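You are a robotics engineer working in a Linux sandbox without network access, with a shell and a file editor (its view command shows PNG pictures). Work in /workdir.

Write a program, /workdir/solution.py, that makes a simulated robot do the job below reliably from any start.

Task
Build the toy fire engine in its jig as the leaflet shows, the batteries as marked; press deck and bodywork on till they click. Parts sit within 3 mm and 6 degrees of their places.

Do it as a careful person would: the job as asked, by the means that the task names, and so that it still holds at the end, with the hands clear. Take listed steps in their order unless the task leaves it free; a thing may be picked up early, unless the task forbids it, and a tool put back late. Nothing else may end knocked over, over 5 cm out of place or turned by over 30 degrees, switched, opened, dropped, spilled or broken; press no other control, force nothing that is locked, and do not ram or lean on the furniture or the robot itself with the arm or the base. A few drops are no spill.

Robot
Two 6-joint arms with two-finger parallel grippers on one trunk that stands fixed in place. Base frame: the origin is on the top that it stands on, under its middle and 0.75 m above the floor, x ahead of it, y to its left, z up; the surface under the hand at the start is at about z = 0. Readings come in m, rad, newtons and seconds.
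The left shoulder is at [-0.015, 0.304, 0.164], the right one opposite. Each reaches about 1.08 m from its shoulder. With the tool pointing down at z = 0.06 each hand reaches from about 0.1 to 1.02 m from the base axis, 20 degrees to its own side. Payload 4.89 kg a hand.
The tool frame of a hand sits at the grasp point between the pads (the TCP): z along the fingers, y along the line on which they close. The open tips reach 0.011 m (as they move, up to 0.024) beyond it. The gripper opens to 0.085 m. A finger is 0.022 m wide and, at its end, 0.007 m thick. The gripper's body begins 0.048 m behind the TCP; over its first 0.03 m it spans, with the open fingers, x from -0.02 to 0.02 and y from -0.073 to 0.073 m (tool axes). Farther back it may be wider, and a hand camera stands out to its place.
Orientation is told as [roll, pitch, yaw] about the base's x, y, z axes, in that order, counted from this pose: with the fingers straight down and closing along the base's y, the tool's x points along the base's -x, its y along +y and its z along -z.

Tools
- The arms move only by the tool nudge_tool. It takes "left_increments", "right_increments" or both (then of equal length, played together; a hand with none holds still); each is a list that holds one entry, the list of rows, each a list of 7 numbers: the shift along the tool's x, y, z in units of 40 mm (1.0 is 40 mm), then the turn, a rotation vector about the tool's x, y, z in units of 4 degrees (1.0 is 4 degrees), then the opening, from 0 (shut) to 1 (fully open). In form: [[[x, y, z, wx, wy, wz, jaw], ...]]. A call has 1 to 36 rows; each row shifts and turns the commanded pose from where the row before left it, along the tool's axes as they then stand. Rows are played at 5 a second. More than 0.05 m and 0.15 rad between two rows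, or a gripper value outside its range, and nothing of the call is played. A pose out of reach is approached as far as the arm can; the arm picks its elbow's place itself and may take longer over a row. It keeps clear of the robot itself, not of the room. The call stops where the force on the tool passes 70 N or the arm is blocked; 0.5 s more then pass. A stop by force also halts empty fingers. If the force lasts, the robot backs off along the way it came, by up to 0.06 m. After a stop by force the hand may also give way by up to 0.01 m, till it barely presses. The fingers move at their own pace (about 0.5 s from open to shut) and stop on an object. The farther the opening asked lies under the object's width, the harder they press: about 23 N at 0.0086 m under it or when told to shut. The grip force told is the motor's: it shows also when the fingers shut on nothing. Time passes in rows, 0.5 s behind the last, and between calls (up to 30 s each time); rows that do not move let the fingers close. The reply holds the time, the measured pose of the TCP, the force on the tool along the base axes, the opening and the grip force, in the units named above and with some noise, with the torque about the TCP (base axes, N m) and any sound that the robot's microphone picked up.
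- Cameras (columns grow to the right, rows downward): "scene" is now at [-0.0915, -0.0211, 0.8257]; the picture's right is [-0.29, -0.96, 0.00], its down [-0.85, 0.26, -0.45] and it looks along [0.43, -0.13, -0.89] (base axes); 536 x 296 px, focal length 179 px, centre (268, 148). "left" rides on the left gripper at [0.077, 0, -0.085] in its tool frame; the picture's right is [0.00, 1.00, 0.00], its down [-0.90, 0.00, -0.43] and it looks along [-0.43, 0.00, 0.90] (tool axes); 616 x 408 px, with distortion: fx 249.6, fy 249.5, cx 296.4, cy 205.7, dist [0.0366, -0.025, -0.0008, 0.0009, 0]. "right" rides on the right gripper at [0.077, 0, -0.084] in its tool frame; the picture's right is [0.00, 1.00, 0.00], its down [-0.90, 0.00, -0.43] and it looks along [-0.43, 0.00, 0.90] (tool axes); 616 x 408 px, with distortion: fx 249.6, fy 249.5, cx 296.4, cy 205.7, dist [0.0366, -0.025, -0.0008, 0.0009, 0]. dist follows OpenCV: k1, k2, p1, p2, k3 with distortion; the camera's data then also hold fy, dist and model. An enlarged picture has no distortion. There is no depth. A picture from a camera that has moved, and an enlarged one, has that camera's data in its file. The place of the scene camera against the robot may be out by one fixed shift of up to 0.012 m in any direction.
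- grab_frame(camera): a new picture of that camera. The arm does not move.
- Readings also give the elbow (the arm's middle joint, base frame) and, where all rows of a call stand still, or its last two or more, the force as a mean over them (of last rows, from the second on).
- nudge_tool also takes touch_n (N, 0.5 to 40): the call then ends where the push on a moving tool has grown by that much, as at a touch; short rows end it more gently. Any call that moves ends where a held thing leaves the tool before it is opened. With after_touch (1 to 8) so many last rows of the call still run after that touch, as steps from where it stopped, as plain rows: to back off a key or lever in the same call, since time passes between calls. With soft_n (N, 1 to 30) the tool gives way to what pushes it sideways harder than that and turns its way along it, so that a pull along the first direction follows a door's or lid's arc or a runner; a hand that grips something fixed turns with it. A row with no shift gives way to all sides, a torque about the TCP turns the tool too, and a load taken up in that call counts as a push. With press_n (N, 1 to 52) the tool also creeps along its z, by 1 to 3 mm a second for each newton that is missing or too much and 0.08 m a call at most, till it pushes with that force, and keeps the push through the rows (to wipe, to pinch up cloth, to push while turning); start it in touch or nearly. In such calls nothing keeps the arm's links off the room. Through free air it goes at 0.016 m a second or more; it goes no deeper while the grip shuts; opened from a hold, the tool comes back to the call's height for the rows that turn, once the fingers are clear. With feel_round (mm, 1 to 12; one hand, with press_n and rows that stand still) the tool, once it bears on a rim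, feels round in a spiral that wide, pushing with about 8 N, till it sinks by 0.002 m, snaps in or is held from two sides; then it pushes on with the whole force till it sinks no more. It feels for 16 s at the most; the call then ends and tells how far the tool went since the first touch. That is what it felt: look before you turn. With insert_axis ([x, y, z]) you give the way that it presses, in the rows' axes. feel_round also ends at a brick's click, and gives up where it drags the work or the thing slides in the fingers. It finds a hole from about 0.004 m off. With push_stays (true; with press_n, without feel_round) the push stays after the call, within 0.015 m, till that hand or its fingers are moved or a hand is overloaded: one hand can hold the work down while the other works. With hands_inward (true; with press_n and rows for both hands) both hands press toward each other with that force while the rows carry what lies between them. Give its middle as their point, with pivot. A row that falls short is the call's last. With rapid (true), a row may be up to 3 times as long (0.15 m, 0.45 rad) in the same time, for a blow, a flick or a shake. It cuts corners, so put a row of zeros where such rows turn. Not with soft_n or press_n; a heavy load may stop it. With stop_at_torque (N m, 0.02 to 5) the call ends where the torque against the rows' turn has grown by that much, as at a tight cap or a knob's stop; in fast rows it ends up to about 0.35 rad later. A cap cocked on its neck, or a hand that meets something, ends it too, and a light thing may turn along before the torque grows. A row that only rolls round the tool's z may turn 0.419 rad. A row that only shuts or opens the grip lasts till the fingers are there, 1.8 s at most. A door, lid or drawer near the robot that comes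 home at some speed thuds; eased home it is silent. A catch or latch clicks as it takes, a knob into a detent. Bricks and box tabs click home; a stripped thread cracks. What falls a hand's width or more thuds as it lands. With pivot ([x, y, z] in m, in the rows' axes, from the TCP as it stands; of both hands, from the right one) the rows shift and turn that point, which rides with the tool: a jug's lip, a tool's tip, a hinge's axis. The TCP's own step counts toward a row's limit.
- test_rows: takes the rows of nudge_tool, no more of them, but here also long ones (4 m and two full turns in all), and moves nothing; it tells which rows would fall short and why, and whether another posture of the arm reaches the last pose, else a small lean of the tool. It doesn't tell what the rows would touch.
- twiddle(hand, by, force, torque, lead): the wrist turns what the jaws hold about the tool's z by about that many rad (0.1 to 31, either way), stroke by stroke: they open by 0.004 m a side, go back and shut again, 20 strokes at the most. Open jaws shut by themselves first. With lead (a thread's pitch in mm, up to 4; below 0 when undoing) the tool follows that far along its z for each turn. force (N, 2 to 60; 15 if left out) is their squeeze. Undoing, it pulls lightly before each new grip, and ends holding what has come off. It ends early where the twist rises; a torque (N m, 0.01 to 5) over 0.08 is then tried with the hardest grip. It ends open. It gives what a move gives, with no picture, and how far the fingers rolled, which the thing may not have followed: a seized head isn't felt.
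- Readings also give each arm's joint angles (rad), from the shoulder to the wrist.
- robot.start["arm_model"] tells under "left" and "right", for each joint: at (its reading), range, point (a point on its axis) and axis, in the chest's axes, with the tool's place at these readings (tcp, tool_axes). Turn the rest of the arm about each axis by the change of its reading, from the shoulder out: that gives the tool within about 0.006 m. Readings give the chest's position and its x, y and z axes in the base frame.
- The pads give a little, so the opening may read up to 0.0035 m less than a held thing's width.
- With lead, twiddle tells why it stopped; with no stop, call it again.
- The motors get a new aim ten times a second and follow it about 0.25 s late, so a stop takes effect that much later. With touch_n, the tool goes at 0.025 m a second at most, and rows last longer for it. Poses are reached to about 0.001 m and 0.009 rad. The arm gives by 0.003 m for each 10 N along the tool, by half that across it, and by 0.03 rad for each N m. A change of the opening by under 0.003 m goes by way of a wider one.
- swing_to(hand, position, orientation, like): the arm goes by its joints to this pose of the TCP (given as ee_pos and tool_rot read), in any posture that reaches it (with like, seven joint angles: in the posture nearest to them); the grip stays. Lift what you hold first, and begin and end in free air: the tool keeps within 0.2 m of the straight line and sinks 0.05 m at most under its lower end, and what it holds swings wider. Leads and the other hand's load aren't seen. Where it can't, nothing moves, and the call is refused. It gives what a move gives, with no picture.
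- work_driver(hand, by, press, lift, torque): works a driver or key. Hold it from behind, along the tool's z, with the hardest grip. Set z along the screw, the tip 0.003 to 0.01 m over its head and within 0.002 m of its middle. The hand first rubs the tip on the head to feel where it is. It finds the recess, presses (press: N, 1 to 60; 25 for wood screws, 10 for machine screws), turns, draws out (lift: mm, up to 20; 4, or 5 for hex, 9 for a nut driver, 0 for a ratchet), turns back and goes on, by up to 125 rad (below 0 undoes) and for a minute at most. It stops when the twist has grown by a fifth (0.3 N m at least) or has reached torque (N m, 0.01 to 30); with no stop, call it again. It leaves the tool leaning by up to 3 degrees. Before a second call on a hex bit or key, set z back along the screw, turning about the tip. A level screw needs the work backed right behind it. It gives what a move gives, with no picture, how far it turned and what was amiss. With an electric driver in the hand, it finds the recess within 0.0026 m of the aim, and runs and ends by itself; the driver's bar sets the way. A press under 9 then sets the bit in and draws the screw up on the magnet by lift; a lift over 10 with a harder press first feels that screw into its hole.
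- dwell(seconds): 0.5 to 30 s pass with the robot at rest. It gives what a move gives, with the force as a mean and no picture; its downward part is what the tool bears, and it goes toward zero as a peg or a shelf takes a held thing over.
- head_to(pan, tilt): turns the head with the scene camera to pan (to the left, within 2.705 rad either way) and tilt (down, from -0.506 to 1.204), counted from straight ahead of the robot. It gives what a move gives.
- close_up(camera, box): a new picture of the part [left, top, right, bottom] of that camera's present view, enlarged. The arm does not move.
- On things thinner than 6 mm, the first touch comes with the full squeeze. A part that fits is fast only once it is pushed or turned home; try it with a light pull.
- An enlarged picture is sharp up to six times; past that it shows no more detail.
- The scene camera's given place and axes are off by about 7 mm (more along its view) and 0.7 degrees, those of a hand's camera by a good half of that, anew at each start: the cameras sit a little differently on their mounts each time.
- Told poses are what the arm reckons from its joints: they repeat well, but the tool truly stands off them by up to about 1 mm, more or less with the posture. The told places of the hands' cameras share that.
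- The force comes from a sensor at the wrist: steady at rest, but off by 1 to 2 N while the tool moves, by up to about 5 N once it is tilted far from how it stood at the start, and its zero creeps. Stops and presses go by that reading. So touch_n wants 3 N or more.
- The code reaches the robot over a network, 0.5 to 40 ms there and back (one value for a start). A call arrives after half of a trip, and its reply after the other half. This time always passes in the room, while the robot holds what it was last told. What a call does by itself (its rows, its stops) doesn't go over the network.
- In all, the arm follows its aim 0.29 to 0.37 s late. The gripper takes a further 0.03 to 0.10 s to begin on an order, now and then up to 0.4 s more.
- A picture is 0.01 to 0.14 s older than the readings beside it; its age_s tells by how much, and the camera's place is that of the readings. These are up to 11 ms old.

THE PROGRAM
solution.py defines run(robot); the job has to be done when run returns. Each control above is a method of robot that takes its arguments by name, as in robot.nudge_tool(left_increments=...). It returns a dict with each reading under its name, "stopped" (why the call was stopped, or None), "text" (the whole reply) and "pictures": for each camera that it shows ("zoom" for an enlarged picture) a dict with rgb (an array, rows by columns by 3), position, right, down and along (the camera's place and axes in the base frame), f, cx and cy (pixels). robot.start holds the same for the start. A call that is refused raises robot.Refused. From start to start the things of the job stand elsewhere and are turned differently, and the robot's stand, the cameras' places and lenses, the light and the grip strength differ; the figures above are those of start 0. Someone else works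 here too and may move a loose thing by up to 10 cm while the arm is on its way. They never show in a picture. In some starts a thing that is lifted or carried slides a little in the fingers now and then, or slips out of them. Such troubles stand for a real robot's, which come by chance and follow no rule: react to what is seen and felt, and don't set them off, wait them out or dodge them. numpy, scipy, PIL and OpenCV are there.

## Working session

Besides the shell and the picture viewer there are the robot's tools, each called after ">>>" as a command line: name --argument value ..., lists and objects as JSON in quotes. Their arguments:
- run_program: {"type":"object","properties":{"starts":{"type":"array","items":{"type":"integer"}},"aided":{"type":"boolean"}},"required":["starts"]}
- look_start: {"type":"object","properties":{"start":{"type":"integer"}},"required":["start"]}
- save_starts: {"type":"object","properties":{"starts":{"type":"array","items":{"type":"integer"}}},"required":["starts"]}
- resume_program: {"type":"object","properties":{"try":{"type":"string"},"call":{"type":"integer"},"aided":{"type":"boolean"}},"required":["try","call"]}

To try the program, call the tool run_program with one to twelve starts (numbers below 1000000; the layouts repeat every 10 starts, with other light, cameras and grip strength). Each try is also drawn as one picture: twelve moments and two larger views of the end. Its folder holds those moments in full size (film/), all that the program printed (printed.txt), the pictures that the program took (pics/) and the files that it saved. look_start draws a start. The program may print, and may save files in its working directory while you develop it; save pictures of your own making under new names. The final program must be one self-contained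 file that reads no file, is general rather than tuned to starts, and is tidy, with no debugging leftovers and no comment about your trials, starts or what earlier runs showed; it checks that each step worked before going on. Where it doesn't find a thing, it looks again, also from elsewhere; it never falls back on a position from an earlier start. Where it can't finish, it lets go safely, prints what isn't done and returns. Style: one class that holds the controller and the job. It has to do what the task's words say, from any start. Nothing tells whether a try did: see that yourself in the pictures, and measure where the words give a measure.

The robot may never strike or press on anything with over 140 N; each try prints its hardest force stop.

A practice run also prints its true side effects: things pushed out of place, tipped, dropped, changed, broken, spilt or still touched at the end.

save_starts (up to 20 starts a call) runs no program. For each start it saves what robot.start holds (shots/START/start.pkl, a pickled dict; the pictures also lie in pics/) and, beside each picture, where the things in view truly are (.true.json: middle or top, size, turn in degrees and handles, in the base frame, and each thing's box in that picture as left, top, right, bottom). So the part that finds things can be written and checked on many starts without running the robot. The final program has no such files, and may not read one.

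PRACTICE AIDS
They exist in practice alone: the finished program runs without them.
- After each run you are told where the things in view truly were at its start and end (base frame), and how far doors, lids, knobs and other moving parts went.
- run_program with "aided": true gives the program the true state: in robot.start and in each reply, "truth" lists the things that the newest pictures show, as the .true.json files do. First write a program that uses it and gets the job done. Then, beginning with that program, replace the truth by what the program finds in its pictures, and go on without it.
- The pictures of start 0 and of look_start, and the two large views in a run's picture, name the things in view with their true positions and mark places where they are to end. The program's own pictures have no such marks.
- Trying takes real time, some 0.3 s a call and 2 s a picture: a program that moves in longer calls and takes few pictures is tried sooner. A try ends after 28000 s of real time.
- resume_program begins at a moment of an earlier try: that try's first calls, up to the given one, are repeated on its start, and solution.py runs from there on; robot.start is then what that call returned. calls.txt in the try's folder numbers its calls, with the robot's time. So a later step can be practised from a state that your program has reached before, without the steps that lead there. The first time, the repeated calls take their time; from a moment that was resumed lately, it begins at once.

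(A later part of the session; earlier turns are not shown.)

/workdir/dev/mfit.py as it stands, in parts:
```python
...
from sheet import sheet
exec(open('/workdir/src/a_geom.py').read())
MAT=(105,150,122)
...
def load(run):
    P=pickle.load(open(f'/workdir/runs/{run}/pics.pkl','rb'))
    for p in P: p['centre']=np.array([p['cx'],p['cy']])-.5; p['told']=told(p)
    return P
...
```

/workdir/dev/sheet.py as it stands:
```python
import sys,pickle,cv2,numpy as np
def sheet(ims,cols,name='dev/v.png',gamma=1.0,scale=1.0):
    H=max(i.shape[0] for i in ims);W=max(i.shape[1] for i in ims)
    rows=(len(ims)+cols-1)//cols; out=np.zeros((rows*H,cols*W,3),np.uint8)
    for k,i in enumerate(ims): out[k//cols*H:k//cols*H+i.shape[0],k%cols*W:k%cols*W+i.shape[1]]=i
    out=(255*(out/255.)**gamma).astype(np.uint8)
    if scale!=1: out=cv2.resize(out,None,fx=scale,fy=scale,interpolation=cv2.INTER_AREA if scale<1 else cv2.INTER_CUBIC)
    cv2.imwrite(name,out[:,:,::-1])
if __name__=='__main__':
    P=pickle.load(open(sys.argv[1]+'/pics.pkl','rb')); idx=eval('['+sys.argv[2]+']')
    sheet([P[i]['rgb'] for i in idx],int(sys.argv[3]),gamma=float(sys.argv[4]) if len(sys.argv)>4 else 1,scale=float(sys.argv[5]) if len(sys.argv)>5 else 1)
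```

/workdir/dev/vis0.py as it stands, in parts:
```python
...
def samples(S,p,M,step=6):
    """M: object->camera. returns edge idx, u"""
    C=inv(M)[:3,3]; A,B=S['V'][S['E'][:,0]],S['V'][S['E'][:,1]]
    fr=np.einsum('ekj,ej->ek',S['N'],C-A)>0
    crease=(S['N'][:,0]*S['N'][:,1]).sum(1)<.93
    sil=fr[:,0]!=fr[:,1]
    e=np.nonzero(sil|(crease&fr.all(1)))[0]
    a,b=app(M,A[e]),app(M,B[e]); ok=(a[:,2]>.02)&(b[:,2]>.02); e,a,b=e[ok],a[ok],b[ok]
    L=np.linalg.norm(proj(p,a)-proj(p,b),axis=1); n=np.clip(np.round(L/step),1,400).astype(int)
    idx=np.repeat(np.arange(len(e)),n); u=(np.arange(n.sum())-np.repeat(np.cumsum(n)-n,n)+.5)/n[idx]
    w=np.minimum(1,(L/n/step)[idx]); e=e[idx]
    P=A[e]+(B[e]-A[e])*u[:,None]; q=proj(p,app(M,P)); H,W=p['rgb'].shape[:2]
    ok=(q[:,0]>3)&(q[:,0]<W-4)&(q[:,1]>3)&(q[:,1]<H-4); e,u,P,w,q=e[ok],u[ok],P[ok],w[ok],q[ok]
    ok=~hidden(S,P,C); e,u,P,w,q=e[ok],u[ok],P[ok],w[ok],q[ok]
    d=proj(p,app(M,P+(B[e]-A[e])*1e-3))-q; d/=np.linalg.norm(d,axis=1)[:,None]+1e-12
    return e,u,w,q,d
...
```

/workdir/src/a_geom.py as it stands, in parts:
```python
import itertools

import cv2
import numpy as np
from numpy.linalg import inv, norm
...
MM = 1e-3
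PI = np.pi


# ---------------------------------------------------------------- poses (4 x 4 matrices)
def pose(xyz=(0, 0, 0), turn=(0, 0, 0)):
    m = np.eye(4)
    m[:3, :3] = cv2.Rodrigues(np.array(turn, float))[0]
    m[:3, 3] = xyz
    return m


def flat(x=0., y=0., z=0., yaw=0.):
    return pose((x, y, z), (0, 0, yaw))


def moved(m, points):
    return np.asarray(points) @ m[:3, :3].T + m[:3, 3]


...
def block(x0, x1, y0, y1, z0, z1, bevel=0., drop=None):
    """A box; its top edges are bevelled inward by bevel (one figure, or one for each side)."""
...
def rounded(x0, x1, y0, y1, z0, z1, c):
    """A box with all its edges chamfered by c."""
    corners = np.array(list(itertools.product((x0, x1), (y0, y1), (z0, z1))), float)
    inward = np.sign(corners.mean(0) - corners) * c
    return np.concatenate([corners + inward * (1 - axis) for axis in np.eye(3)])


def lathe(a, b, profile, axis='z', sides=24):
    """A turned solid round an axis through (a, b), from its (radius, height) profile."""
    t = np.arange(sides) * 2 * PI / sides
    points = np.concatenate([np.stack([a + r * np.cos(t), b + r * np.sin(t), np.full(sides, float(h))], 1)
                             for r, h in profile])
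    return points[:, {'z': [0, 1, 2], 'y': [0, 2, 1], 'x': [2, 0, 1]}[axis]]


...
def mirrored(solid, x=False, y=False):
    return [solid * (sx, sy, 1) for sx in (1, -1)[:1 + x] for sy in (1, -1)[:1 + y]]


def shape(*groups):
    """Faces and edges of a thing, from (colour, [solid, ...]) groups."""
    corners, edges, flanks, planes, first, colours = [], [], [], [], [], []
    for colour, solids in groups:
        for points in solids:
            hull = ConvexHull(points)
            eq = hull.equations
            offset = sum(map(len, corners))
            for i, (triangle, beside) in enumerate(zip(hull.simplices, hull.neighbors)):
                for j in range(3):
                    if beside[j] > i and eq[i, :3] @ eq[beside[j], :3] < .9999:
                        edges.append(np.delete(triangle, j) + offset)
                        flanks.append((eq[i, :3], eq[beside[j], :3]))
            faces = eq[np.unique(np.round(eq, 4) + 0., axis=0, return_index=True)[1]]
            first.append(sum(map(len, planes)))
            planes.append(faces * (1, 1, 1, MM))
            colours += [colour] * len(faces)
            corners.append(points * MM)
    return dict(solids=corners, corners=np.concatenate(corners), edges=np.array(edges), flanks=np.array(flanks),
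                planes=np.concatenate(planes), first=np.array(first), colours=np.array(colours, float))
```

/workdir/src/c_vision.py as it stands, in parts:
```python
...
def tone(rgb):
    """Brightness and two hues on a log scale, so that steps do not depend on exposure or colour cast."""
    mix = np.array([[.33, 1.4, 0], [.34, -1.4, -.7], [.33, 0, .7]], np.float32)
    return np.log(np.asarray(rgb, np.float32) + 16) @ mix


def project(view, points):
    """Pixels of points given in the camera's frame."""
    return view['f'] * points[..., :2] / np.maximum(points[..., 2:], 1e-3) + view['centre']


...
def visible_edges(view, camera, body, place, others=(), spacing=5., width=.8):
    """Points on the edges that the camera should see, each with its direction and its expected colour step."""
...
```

View /workdir/dev/v.png

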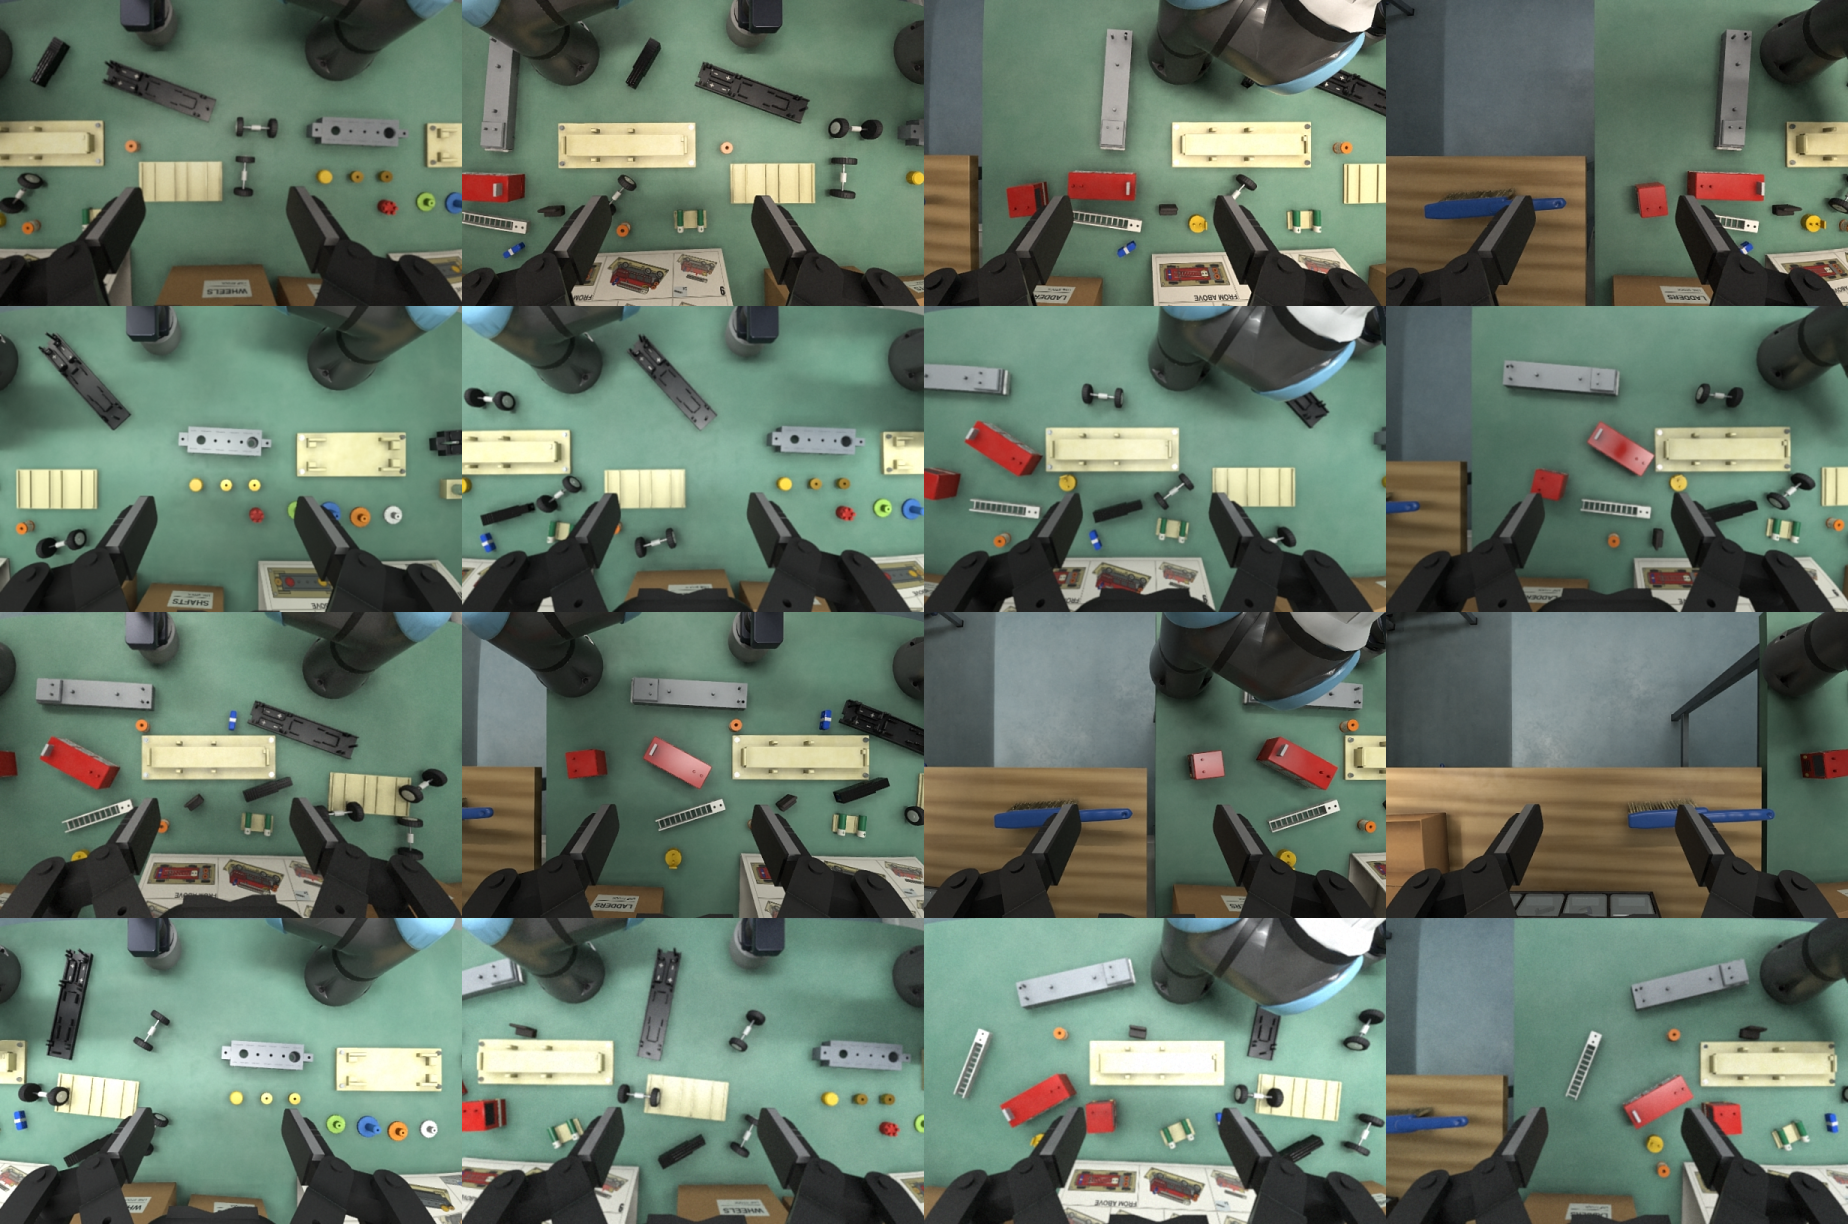

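```bash
cd /workdir && cat > src/b_parts.py <<'E'


# ---------------------------------------------------------------- the kit (mm; x is the front, z = 0 the underside)

MAT, CREAM, STEEL, WHITE = (105, 150, 122), (240, 232, 175), (150, 150, 150), (222, 222, 216)
GREY, DARK, BLACK, HOSE = (150, 152, 158), (85, 83, 84), (38, 38, 38), (190, 185, 165)
RED, ORANGE, YELLOW, GREEN, BLUE = (195, 38, 38), (225, 115, 45), (230, 195, 45), (28, 125, 82), (35, 70, 200)

AXLES_X, BAY_X, BAY_Y, MARK_X, FLOOR = (-114, -42, 100), -77.55, 14, 15, 4.4


def chassis_solids():
    solids = [block(-123, 130, -25.3, 25.3, 0, FLOOR), block(-130, -123, -6, 25.3, 0, FLOOR),
              block(-130, -123, -25.3, -18, 0, FLOOR), peg(-122, 14, FLOOR, 30, 3.1), peg(119, 0, FLOOR, 30, 3.1),
              block(-28.7, -25.7, -10, 10, FLOOR, 10.7), block(83.7 + 3, 86.7 + 3, -10, 10, FLOOR, 10.7)]
    one_side = [block(-130, 130, 25.3, 28, 0, 9), block(-28, -5, 13.7, 16.7, FLOOR, 10.7),
                block(32, 48, 13.7, 16.7, FLOOR, 10.7), block(53, 86, 10.7, 13.7, FLOOR, 10.7)]
    solids[5] = block(-31.7, -28.7, -10, 10, FLOOR, 10.7)
    for x in AXLES_X:
        one_side += [block(x - 7, x + 7, 19, 24.4, FLOOR, 10.35),
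                     block(x - 7, x - 2.4, 19, 24.4, FLOOR, 21.5, (.5, 2.5, 1.5, 1.5), 2.2),
                     block(x + 2.4, x + 7, 19, 24.4, FLOOR, 21.5, (2.5, .5, 1.5, 1.5), 2.2)]
    for s in (1, -1):
        one_side += [block(BAY_X - 25, BAY_X + 25, BAY_Y + s * 7.55, BAY_Y + s * 10.5, FLOOR, 9.1),
                     block(BAY_X + s * 25.8, BAY_X + s * 27.3, BAY_Y - 8, BAY_Y + 8, FLOOR, 16.2)]
    return solids + [half for solid in one_side for half in mirrored(solid, y=True)]


def spot(x, y, z, radius):
    """The mouth of a hole in a level face."""
    return lathe(x, y, [(radius, z), (radius, z + .1)])


SHAPES = dict(
    jig=shape(
        (CREAM, [block(-158, 158, -52, 52, 0, 7, 1.5), block(-130.5, 130.5, -24.2, 24.2, 7, 21, 1),
                 block(-130.5, -123.8, -17, -7, 21, 28, (0, 1.5, 1.5, 1.5), 3),
                 *mirrored(block(131, 137.6, -20, 20, 7, 27.5, (3, 0, 1.5, 1.5), 3), x=True),
                 *mirrored(block(-18, -6, 28.6, 37.1, 7, 28, (1.5, 1.5, 3, 0), 3), y=True),
                 *mirrored(block(62, 74, 28.6, 37.1, 7, 28, (1.5, 1.5, 3, 0), 3), y=True)]),
        (STEEL, mirrored(lathe(148, 41, [(5.8, 7), (5.8, 8)]), True, True)
         + mirrored(lathe(148, 41, [(5, 7), (5, 11)], sides=6), True, True))),
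    chassis=shape(
        (DARK, chassis_solids()),
        (WHITE, [bar for x in (BAY_X - MARK_X, BAY_X + MARK_X)
                 for bar in mirrored(block(x - 4.5, x + 4.5, BAY_Y - 1, BAY_Y + 1, FLOOR, FLOOR + .1), y=True)])),
    axle=shape(
        (BLACK, mirrored(lathe(0, 21.7, [(19.7, 29), (21.7, 31), (21.7, 41), (19.7, 43)], 'y', 32), y=True)),
        (WHITE, [lathe(0, 21.7, [(5.5, -10), (5.5, 10)], 'y')]),
        (STEEL, [lathe(0, 21.7, [(1.5, -29), (1.5, 29)], 'y', 18),
                 *mirrored(lathe(0, 21.7, [(13, 43), (13, 43.3)], 'y'), y=True)])),
    battery=shape(
        (GREEN, [lathe(0, 7, [(7, -24.7), (7, 9.9)], 'x')]),
        (WHITE, [lathe(0, 7, [(7, 9.9), (7, 23.7)], 'x'), lathe(0, 7, [(2.7, 23.7), (2.7, 24.8)], 'x')])),
    rest=shape(
        (CREAM, [block(-20, 20, -37, 37, 0, 5, 1), *mirrored(block(-18, 18, 13.7, 16, 5, 7.8, .7), y=True),
                 *mirrored(block(-18, 18, 30, 32.3, 5, 7.8, .7), y=True)])),
    gearbox=shape((BLACK, [block(-57, 21, -12.8, 12.8, 0, 21.4, 1), block(21, 57, -9.8, 9.8, 0, 21.4, 1)])),
    deck=shape(
        (GREY, [block(-130, 130, -28, 28, 0, 21), block(71.6, 127.2, -25.1, 25.1, 21, 27.3, 1.5),
                peg(-52, 0, 21, 28.5, 3), peg(48.4, 0, 21, 28.5, 3),
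                *mirrored(peg(-110.5, 14.5, 21, 35, 2.5), y=True), *mirrored(peg(88.8, 11, 27.3, 32.7, 2.5), y=True)]),
        (WHITE, [block(130, 136, -28, 28, 2, 12, 1)]),
        (BLACK, [spot(-122, 14, 21, 3.2)])),
    reel=shape(
        (ORANGE, [lathe(0, 0, [(13, 0), (13, 2.5)], sides=32), lathe(0, 0, [(13, 17.5), (13, 20)], sides=32)]),
        (HOSE, [lathe(0, 0, [(12.7, 2.5), (12.7, 17.5)], sides=32)]),
        (BLACK, [spot(0, 0, 20, 3.3)])),
    seat=shape(((60, 56, 56), [rounded(-11, 11, -20, 20, 0, 9.4, 1), rounded(-11, 11, -20, 20, 9.4, 15, 2),
                               rounded(-11, -4, -20, 20, 13, 33, 2)])),
    tank=shape(
        (RED, [block(-71, 71, -28, 28, 0, 44, 1), peg(-59, 0, 44, 51, 2.5), peg(-41, 0, 44, 51, 2.5)]),
        (WHITE, [block(54, 60, -13, 13, 44, 58)])),
    cab=shape((RED, [block(-31, 31, -28, 28, 0, 52, 1.5), *mirrored(peg(13, 13, 52, 58.5, 2.5), y=True)])),
    turntable=shape((YELLOW, [lathe(0, 0, [(19, 0), (19, 13.2), (18.2, 14)], sides=32), peg(-6, 0, 14, 21, 2.5),
                              peg(9, 0, 14, 21, 2.5), block(-18, -14.5, -8, 8, 14, 24, .8)])),
    lightbar=shape(
        (BLUE, [rounded(-7, 7, -22, 22, 0, 8.2, 1), rounded(-7, 7, -22, 22, 8.2, 15, 2.5)]),
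        (WHITE, [block(-7.2, 7.2, -4, 4, 8.2, 15.3)])),
    ladder=shape(
        (WHITE, [block(-82, -51, -13, 13, 0, 12), *mirrored(block(-51, 82, 9.9, 13, 0, 12), y=True),
                 *[block(x - 1.5, x + 1.5, -9.9, 9.9, 0, 3.5) for x in range(-40, 78, 13)]]),
        (DARK, [spot(-74, 0, 12, 3), spot(-59, 0, 12, 3)])))
E
python3 - <<'E'
import re
s=open('/workdir/src/b_parts.py').read()
s=s.replace("block(-28.7, -25.7, -10, 10, FLOOR, 10.7), block(83.7 + 3, 86.7 + 3, -10, 10, FLOOR, 10.7)]","block(-31.7, -28.7, -10, 10, FLOOR, 10.7), block(86.7, 89.7, -10, 10, FLOOR, 10.7)]")
s=s.replace("    solids[5] = block(-31.7, -28.7, -10, 10, FLOOR, 10.7)\n","")
open('/workdir/src/b_parts.py','w').write(s)
E
cat > dev/env.py <<'E'
import sys,pickle,glob,time; sys.path.insert(0,'/workdir/dev')
from sheet import sheet
for _f in sorted(glob.glob('/workdir/src/*.py')): exec(compile(open(_f).read(),_f,'exec'))
NAMES={'chassis':'chassis','wheel axle':'axle','drive gearbox':'gearbox','penlight battery':'battery','bench seat':'seat','hose reel':'reel','deck':'deck','cab':'cab','light bar':'lightbar','tank body':'tank','turntable':'turntable','ladder':'ladder'}
def true_pose(t):
    k=NAMES[t['name']]; m=flat(t['centre'][0],t['centre'][1],{'battery':.005}.get(k,0),np.radians(t['yaw']))
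    return k,(m@flat(-.003) if k=='deck' else m)
def draw(p,S,C,W,gamma=.7,scale=1,others=(),im=None):
    if im is None: im=(255*(p['rgb']/255.)**gamma).astype(np.uint8); im=cv2.resize(im,None,fx=scale,fy=scale,interpolation=cv2.INTER_CUBIC)
    e=visible_edges(p,C,S,W,others,3/scale)
    for a in np.round((e['pixels']+.5)*scale-.5).astype(int): im[a[1],a[0]]=(255,0,255)
    return im
E
cat > dev/s1.py <<'E'
exec(open('/workdir/dev/env.py').read())
def as_view(p):
    rgb=np.asarray(p['rgb']); c=np.array([p['cx'],p['cy']])-.5
    if p.get('dist') is not None:
        K=np.array([[p['f'],0,c[0]],[0,p['fy'],c[1]],[0,0,1]]); K2=K.copy(); K2[1,1]=p['f']
        rgb=cv2.remap(rgb,*cv2.initUndistortRectifyMap(K,np.array(p['dist']),None,K2,rgb.shape[1::-1],cv2.CV_32FC1),cv2.INTER_LINEAR,borderMode=cv2.BORDER_REPLICATE)
    M=pose(p['position']); u,_,v=np.linalg.svd(np.array([p['right'],p['down'],p['along']]).T); M[:3,:3]=u@v
    return dict(rgb=rgb,f=p['f'],centre=c,told=M)
from collections import defaultdict
S=defaultdict(list)
pts=dict(chassis=[(0,0,4),(60,0,4),(-77,0,4),(108,10,4)],axle=[(0,36,43),(0,-36,43)],gearbox=[(0,0,21),(-30,0,21)],battery=[(-8,0,14)],seat=[(0,0,15)],reel=[(8,0,20),(-8,0,20),(0,8,20),(0,-8,20)],deck=[(0,0,21),(-80,0,21)],cab=[(0,0,52)],lightbar=[(0,12,15),(0,-12,15)],tank=[(0,0,44)],turntable=[(0,9,14),(0,-9,14)],ladder=[(-66,7,12),(-66,-7,12)])
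for s in range(100,110):
  for p in pickle.load(open(f'runs/008_start{s}/pics.pkl','rb')):
    v=as_view(p); t=tone(cv2.GaussianBlur(v['rgb'],(0,0),.6)); g=t[:260].reshape(-1,3); m=g[(g[:,1]<-.2)&(g[:,2]<.05)]
    if len(m)<15000: continue
    mat=np.median(m,0); S['mat'].append(mat); S['matrel']+=list((m-mat)[::500])
    for th in p['truth']:
        if th['name'] not in NAMES: continue
        k,W=true_pose(th)
        for q in project(v,moved(inv(v['told'])@W,np.array(pts[k])*MM)):
            if 5<q[0]<610 and 5<q[1]<245:
                x,y=np.round(q).astype(int); w=(t[y-3:y+4,x-3:x+4]-mat).reshape(-1,3); d=norm(w*[.3,1,1],axis=1); w=w[d>=np.percentile(d,60)]
                S[k].append(np.median(w,0))
print('MAT',tone(MAT))
for k,v in S.items(): print(k,len(v),*[np.round(np.percentile(np.array(v)[:,i],[3,15,50,85,97]),2) for i in range(3)])
E
python3 dev/s1.py
```

```text
MAT [ 4.9466805  -0.44267547 -0.12931377]
mat 50 [4.64 4.77 4.9  5.07 5.18] [-0.43 -0.38 -0.34 -0.3  -0.28] [-0.11 -0.11 -0.09 -0.06 -0.05]
matrel 9735 [-0.68 -0.21 -0.    0.11  0.22] [-0.05 -0.03  0.    0.04  0.13] [-0.01 -0.01  0.    0.01  0.09]
chassis 124 [-1.06 -0.77 -0.53 -0.17  0.09] [0.3  0.32 0.34 0.35 0.36] [0.06 0.08 0.09 0.1  0.11]
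axle 95 [-1.29 -0.86 -0.6  -0.43 -0.06] [0.04 0.29 0.33 0.34 0.35] [0.02 0.07 0.08 0.09 0.09]
gearbox 32 [-1.3  -1.19 -1.06 -0.77 -0.46] [0.27 0.32 0.35 0.36 0.37] [0.06 0.07 0.07 0.09 0.12]
reel 101 [-0.4  -0.26  0.06  0.26  0.42] [0.43 0.66 0.95 1.11 1.15] [-0.49 -0.44 -0.28 -0.12 -0.05]
deck 51 [-0.05  0.16  0.24  0.35  0.48] [0.28 0.29 0.3  0.31 0.32] [0.09 0.09 0.09 0.1  0.11]
tank 13 [-0.51 -0.48 -0.4   0.    0.29] [0.97 1.38 1.85 1.98 2.04] [0.01 0.02 0.04 0.06 0.08]
seat 13 [-1.24 -1.18 -0.81 -0.64 -0.52] [0.27 0.36 0.39 0.4  0.41] [0.   0.03 0.04 0.07 0.09]
lightbar 28 [-0.59 -0.49 -0.23 -0.08  0.33] [-0.54 -0.51 -0.33 -0.16  0.31] [0.07 0.46 0.59 0.62 0.63]
cab 12 [-0.54 -0.5  -0.39  0.1   0.38] [0.91 1.35 1.87 1.94 2.04] [0.02 0.02 0.04 0.06 0.08]
turntable 10 [-0.02  0.02  0.17  0.31  0.37] [0.29 0.3  0.48 0.57 0.58] [-0.55 -0.53 -0.42 -0.28 -0.18]
ladder 18 [-0.18  0.21  0.46  0.64  0.66] [0.3  0.32 0.34 0.35 0.35] [0.05 0.06 0.06 0.07 0.08]
```

```bash
cd /workdir && cat > src/c_vision.py <<'E'


# ---------------------------------------------------------------- fitting shapes to pictures

def tone(rgb):
    """Brightness and two hues on a log scale, so that steps do not depend on exposure or colour cast."""
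    mix = np.array([[.33, 1.4, 0], [.34, -1.4, -.7], [.33, 0, .7]], np.float32)
    return np.log(np.asarray(rgb, np.float32) + 16) @ mix


def as_view(picture, mount=np.eye(4), hidden_by=()):
    """A picture without distortion and its camera's pose; mount corrects the pose that the robot tells."""
    rgb, f = np.asarray(picture['rgb']), picture['f']
    centre = np.array([picture['cx'], picture['cy']]) - .5
    if picture.get('dist') is not None:
        lens, pinhole = (np.array([[f, 0, centre[0]], [0, fy, centre[1]], [0, 0, 1]])
                         for fy in (picture.get('fy', f), f))
        maps = cv2.initUndistortRectifyMap(lens, np.array(picture['dist']), None, pinhole, rgb.shape[1::-1],
                                           cv2.CV_32FC1)
        rgb = cv2.remap(rgb, *maps, cv2.INTER_LINEAR, borderMode=cv2.BORDER_REPLICATE)
    u, _, v = np.linalg.svd(np.array([picture['right'], picture['down'], picture['along']]).T)
    told = pose(picture['position'])
    told[:3, :3] = u @ v
    return Record(rgb=rgb, tone=cv2.GaussianBlur(tone(rgb), (0, 0), .7), f=f, centre=centre, told=told,
                  size=np.array(rgb.shape[1::-1]), camera=told @ mount, hidden_by=list(hidden_by))


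def coarser(view, place, pixel):
    """The view shrunk till a pixel spans so many mm at place; never enlarged."""
    scale = norm(place[:3, 3] - view.camera[:3, 3]) / view.f / (pixel * MM)
    if scale > .9:
        return view
    small = cv2.resize(view.rgb, None, fx=scale, fy=scale, interpolation=cv2.INTER_AREA)
    return Record(**dict(vars(view), rgb=small, tone=cv2.GaussianBlur(tone(small), (0, 0), .6), f=view.f * scale,
                         centre=(view.centre + .5) * scale - .5, size=np.array(small.shape[1::-1])))


def project(view, points):
    seen = moved(inv(view.camera), points)
    return view.f * seen[..., :2] / np.maximum(seen[..., 2:], 1e-3) + view.centre


def in_frame(view, pixels, border=3):
    return ((pixels >= border) & (pixels <= view.size - 1 - border)).all(-1)


def cast(view, scene, pixels):
    """Depth and expected colour at these pixels, in a scene of (shape, pose) on the mat."""
    rays = np.column_stack([(pixels - view.centre) / view.f, np.ones(len(pixels))])
    depth = np.full(len(rays), np.inf)
    colour = np.tile(np.array(MAT, float), (len(rays), 1))
    for body, place in scene:
        local = inv(place) @ view.camera
        way = rays @ local[:3, :3].T
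        for solid in body.solids:
            seen = (solid.corners - local[:3, 3]) @ local[:3, :3]
            seen = seen[:, :2] / np.maximum(seen[:, 2:], 1e-3)
            near = np.flatnonzero(((rays[:, :2] >= seen.min(0)) & (rays[:, :2] <= seen.max(0))).all(1))
            if not len(near):
                continue
            normals = solid.planes[:, :3]
            slope = way[near] @ normals.T + 1e-12
            t = -(normals @ local[:3, 3] + solid.planes[:, 3]) / slope
            entry = np.where(slope < 0, t, -1)
            face, entry = entry.argmax(1), entry.max(1)
            hit = (entry > 0) & (entry < np.where(slope > 0, t, np.inf).min(1)) & (entry < depth[near])
            depth[near[hit]] = entry[hit]
            shade = .55 + .45 * np.clip(normals[face[hit]] @ place[2, :3], -.3, 1)
            colour[near[hit]] = np.outer(shade, solid.colour)
    return depth, colour


def visible_edges(view, body, place, others=(), spacing=4.):
    """Points on the edges that the camera should see, each with its direction and its expected colour step."""
    a, b = body.edges.transpose(1, 0, 2)
    facing = np.einsum('ekj,ej->ek', body.flanks, moved(inv(place), view.camera[:3, 3]) - a) > 0
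    sharp = body.flanks.prod(1).sum(1) < .92
    a, b = body.edges[(facing[:, 0] != facing[:, 1]) | (sharp & facing.all(1))].transpose(1, 0, 2)
    span = project(view, moved(place, b)) - project(view, moved(place, a))
    length = norm(span, axis=1) + 1e-9
    count = np.clip(np.round(length / spacing), 1, 300).astype(int)
    of = np.repeat(np.arange(len(a)), count)
    along = (np.arange(len(of)) - (np.cumsum(count) - count)[of] + .5) / count[of]
    points = a[of] + (b - a)[of] * along[:, None]
    pixels = project(view, moved(place, points))
    depth = moved(inv(view.camera) @ place, points)[:, 2]
    inside = (depth > .03) & in_frame(view, pixels)
    of, points, pixels, depth = of[inside], points[inside], pixels[inside], depth[inside]
    across = (span / length[:, None])[of] @ QUARTER
    nearest, colour = cast(view, [(body, place), *others],
                           np.concatenate([pixels + k * across for k in (-.8, 0, .8)]))
    nearest = np.minimum(nearest.reshape(3, -1)[1], cast(view, view.hidden_by, pixels)[0])
    colour = tone(colour).reshape(3, -1, 3)
    step = colour[2] - colour[0]
    contrast = norm(step, axis=1)
    weight = np.minimum(1, length / count / spacing)[of] * np.minimum(1, contrast / .5)
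    keep = (nearest > depth - .3 * MM) & (contrast > .15)
    return Record(points=points[keep], across=across[keep], weight=weight[keep],
                  step=step[keep] / contrast[keep, None])


def edge_profiles(view, edges, place, reach):
    """How strongly the picture steps as expected, at each whole pixel from -reach to reach across the edges."""
    line = (project(view, moved(place, edges.points))[:, None]
            + np.arange(-reach - 1, reach + 2)[:, None] * edges.across[:, None])
    total = sum(cv2.remap(view.tone, (line + k * edges.across[:, None] @ QUARTER).astype(np.float32), None,
                          cv2.INTER_LINEAR, borderMode=cv2.BORDER_REPLICATE) for k in (-1.5, 0, 1.5))
    return np.einsum('nkc,nc->nk', total[:, 2:] - total[:, :-2], edges.step) / 3


def edge_offsets(view, edges, place, reach):
    """For each edge point, how far off (pixels) the matching step lies and how clear it is (0 to 1)."""
    g = edge_profiles(view, edges, place, reach + 1)
    offsets = np.arange(-reach, reach + 1)
    left, mid, right = g[:, :-2], g[:, 1:-1], g[:, 2:]
    clear = np.where((mid >= left) & (mid > right) & (mid > .04), mid / (np.abs(mid) + .15), 0)
    at = np.arange(len(g)), (clear * np.exp(-(offsets / reach) ** 2)).argmax(1)
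    fraction = .5 * (left - right)[at] / np.minimum((left - 2 * mid + right)[at], -1e-6)
    return offsets[at[1]] + np.clip(fraction, -1, 1), clear[at]


def edge_slopes(view, edges, place, frame):
    """Pixels that each edge point moves across its edge, for a shift along or a turn about the frame's axes."""
    seen, frame = moved(inv(view.camera) @ place, edges.points), inv(view.camera) @ frame
    g = np.column_stack([edges.across, -(edges.across * seen[:, :2]).sum(1) / seen[:, 2]]) * view.f / seen[:, 2:]
    return np.hstack([g @ frame[:3, :3], np.cross(seen - frame[:3, 3], g) @ frame[:3, :3]])


def search(view, body, place, spans, others=(), pivot=np.eye(4)):
    """The best pose on a grid round place; spans are its half sizes along and about the pivot's axes."""
    view = coarser(view, place, 1.)
    edges = visible_edges(view, body, place, others)
    if len(edges.weight) < 8:
        return place
    slopes = edge_slopes(view, edges, place, place @ pivot)
    travel = np.abs(slopes).max(0) * spans
    steps = np.array(list(itertools.product(*[span * np.linspace(-1, 1, 2 * min(int(pixels / 1.5), 10) + 1)
                                              if pixels >= 1.5 else [0.] for span, pixels in zip(spans, travel)])))
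    reach = int(travel.sum()) + 2
    g = np.maximum(edge_profiles(view, edges, place, reach), 0)
    g = cv2.blur(g / (g + .15), (3, 1)) * edges.weight[:, None]
    score = sum(row[np.round(steps @ slope).astype(int) + reach] for row, slope in zip(g, slopes))
    return place @ pivot @ twist(steps[np.argmax(score)]) @ inv(pivot)


def robust_step(slopes, offsets, weight, reach, spread, so_far):
    """Least squares that ignores stray edges and keeps within the spread of where the fit began."""
    step, stiff = np.zeros(len(spread)), np.diag(1 / (np.array(spread, float) + 1e-7) ** 2)
    for _ in range(5):
        w = weight / (1 + ((offsets - slopes @ step) / (.6 * reach)) ** 2) ** 2
        step = np.linalg.solve(slopes.T @ (slopes * w[:, None]) + 4 * stiff,
                               slopes.T @ (w * offsets) - 4 * stiff @ so_far)
    return step


def fit(view, body, place, spread, others=(), pivot=np.eye(4), pixels=(1., .5, .25)):
    """The pose refined from coarse to fine, and the share of its edges that the picture bears out."""
    so_far, shares = np.zeros(6), []
    for pixel in pixels:
        level = coarser(view, place, pixel)
        edges = visible_edges(level, body, place, others)
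        if len(edges.weight) < 8:
            return place, 0.
        for reach in (3, 2, 2):
            offsets, clear = edge_offsets(level, edges, place, reach)
            slopes = edge_slopes(level, edges, place, place @ pivot)
            step = robust_step(slopes, offsets, edges.weight * clear, reach, spread, so_far)
            so_far += step
            place = place @ pivot @ twist(step) @ inv(pivot)
        shares.append(np.average(clear * np.exp(-(offsets - slopes @ step) ** 2 / 2), weights=edges.weight))
    return place, float(np.mean(shares))


def share_in_sight(view, body, place):
    points = moved(place, body.outline)
    pixels = project(view, points)
    clear = cast(view, view.hidden_by, pixels)[0] > moved(inv(view.camera), points)[:, 2]
    return np.mean(in_frame(view, pixels) & clear)
E
python3 - <<'E'
s=open('/workdir/src/a_geom.py').read()
s=s.replace("import itertools\n","import itertools\nfrom functools import lru_cache\nfrom types import SimpleNamespace as Record\n")
s=s.replace("PI = np.pi\n","PI = np.pi\nQUARTER = np.array([[0, 1], [-1, 0]])\n")
s=s.replace("def flat(","def twist(six):\n    return pose(six[:3], six[3:])\n\n\ndef flat(")
s=s[:s.index("def shape(")]+'''def along_edges(edges, spacing):
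    return np.concatenate([np.linspace(a, b, int(norm(b - a) / spacing) + 2)[:-1] for a, b in edges])


def convex(corners, colour):
    """A convex solid (in m) with its face planes, its edges and the normals of the faces beside each edge."""
    corners = corners * MM
    hull = ConvexHull(corners)
    eq = hull.equations
    pairs = [(i, j, k) for i, beside in enumerate(hull.neighbors) for j, k in enumerate(beside)
             if k > i and eq[i, :3] @ eq[k, :3] < .9999]
    return Record(corners=corners, colour=colour,
                  planes=eq[np.unique(np.round(eq, 5) + 0., axis=0, return_index=True)[1]],
                  edges=np.array([corners[np.delete(hull.simplices[i], j)] for i, j, _ in pairs]),
                  flanks=np.array([eq[[i, k], :3] for i, _, k in pairs]))


def shape(*groups):
    """A rigid thing from (colour, [corners of a convex solid in mm, ...]) groups."""
    solids = [convex(corners, colour) for colour, group in groups for corners in group]
    corners = np.concatenate([solid.corners for solid in solids])
    edges = np.concatenate([solid.edges for solid in solids])
    outline = np.concatenate([corners, along_edges(edges, 5 * MM)])
    return Record(solids=solids, corners=corners, low=corners.min(0), high=corners.max(0), edges=edges,
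                  flanks=np.concatenate([solid.flanks for solid in solids]),
                  outline=outline[np.unique(np.round(outline / (4 * MM)), axis=0, return_index=True)[1]])


def joined(scene):
    """One shape from several (shape, pose)."""
    return shape(*[(solid.colour, [moved(place, solid.corners) / MM]) for body, place in scene
                   for solid in body.solids])


def gap(points, scene, limit):
    """The least distance from the points to a scene of (shape, pose); limit where all are farther."""
    low, high = points.min(0) - limit, points.max(0) + limit
    for body, place in scene:
        corners = moved(place, body.corners)
        if (corners.min(0) > high).any() or (corners.max(0) < low).any():
            continue
        local = moved(inv(place), points)
        local = local[((local > body.low - limit) & (local < body.high + limit)).all(1)]
        for solid in body.solids if len(local) else ():
            limit = min(limit, (local @ solid.planes[:, :3].T + solid.planes[:, 3]).max(1).min())
    return limit
'''
open('/workdir/src/a_geom.py','w').write(s)
E
cat > src/e_arm.py <<'E'


# ---------------------------------------------------------------- the robot's build

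SIDE = dict(left=1, right=-1)
DOWN = pose(turn=(0, PI, 0))
CAMERA = pose((.0767, 0, -.085), (0, -.445, 0)) @ flat(yaw=PI / 2)
JAW = 85.


def base_of(hand):
    return np.array([.06, .42 * SIDE[hand], 0])


def fingertip(width):
    """How far (mm) the tips reach beyond the TCP at this opening (mm)."""
    return np.sqrt(57 ** 2 - (width / 2 - 5.5) ** 2) - 32.6


@lru_cache(None)
def gripper(width):
    """The hand in its tool frame, at an opening in whole mm."""
    tip, half = fingertip(width), width / 2

    def slab(x, *outline):
        return np.array([(s * x, y, z) for s in (1, -1) for y, z in outline], float)

    finger = [block(-11, 11, half, half + 7.5, tip - 37.5, tip),
              slab(8, (half + 7, tip - 4), (half + 14.5, tip - 16), (half + 14.5, tip - 45), (half + 7, tip - 45)),
              slab(14, (half + 4, tip - 40), (half + 16, tip - 38), (half + 32, tip - 52), (half + 31, tip - 64),
                   (73, -80), (66, -95), (30, -85)),
              slab(20, (half + 1, tip - 47), (half + 8, tip - 41), (half + 14, tip - 48), (19, -84), (6, -80))]
    body = [block(-38, 38, -42, 42, -145, -72), lathe(0, 0, [(45, -300), (45, -145)], sides=12)]
    return shape((BLACK, [half for solid in finger for half in mirrored(solid, y=True)] + body),
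                 (DARK, [block(38, 100, -25, 25, -125, -95)]))
E
sed -i 's/^def draw(p,S,C,W.*/def draw(p,S,W,gamma=.7,scale=1,others=(),im=None,col=(255,0,255)):/; s/p\[.rgb.\]/p.rgb/; s/e=visible_edges(p,C,S,W,others,3\/scale)/e=visible_edges(p,S,W,others,3\/scale)/; s/np.round((e\[.pixels.\]+.5)/np.round((project(p,moved(W,e.points))+.5)/; s/=(255,0,255)$/=col/' dev/env.py
cat > dev/s2.py <<'E'
exec(open('/workdir/dev/env.py').read())
y5=pickle.load(open('dev/cal5.pkl','rb')); out=[]
for p in pickle.load(open('runs/006_start3/pics.pkl','rb')):
    v=as_view(p,twist(y5[3:9])); T=np.eye(4); T[:3,3],T[:3,:3]=p['tool']
    if not out: print(np.round(inv(T)@v.told,4)); print(np.round(CAMERA,4))
    out.append(draw(v,gripper(round(p['w']*1000)),T,.45,col=(255,255,0)))
P=pickle.load(open('runs/005_start3/pics.pkl','rb')); p=P[49]; T=np.eye(4); T[:3,3],T[:3,:3]=p['tool']
out[4]=draw(as_view(p,twist(y5[3:9])),gripper(85),T,.45,col=(255,255,0))
sheet(out,3)
E
python3 dev/s2.py
```

```text
[[ 8.000e-04 -9.030e-01 -4.297e-01  7.670e-02]
 [ 1.000e+00  9.000e-04 -2.000e-04 -1.000e-04]
 [ 6.000e-04 -4.297e-01  9.030e-01 -8.550e-02]
 [ 0.000e+00  0.000e+00  0.000e+00  1.000e+00]]
[[ 0.     -0.9026 -0.4305  0.0767]
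 [ 1.      0.      0.      0.    ]
 [ 0.     -0.4305  0.9026 -0.085 ]
 [ 0.      0.      0.      1.    ]]
```

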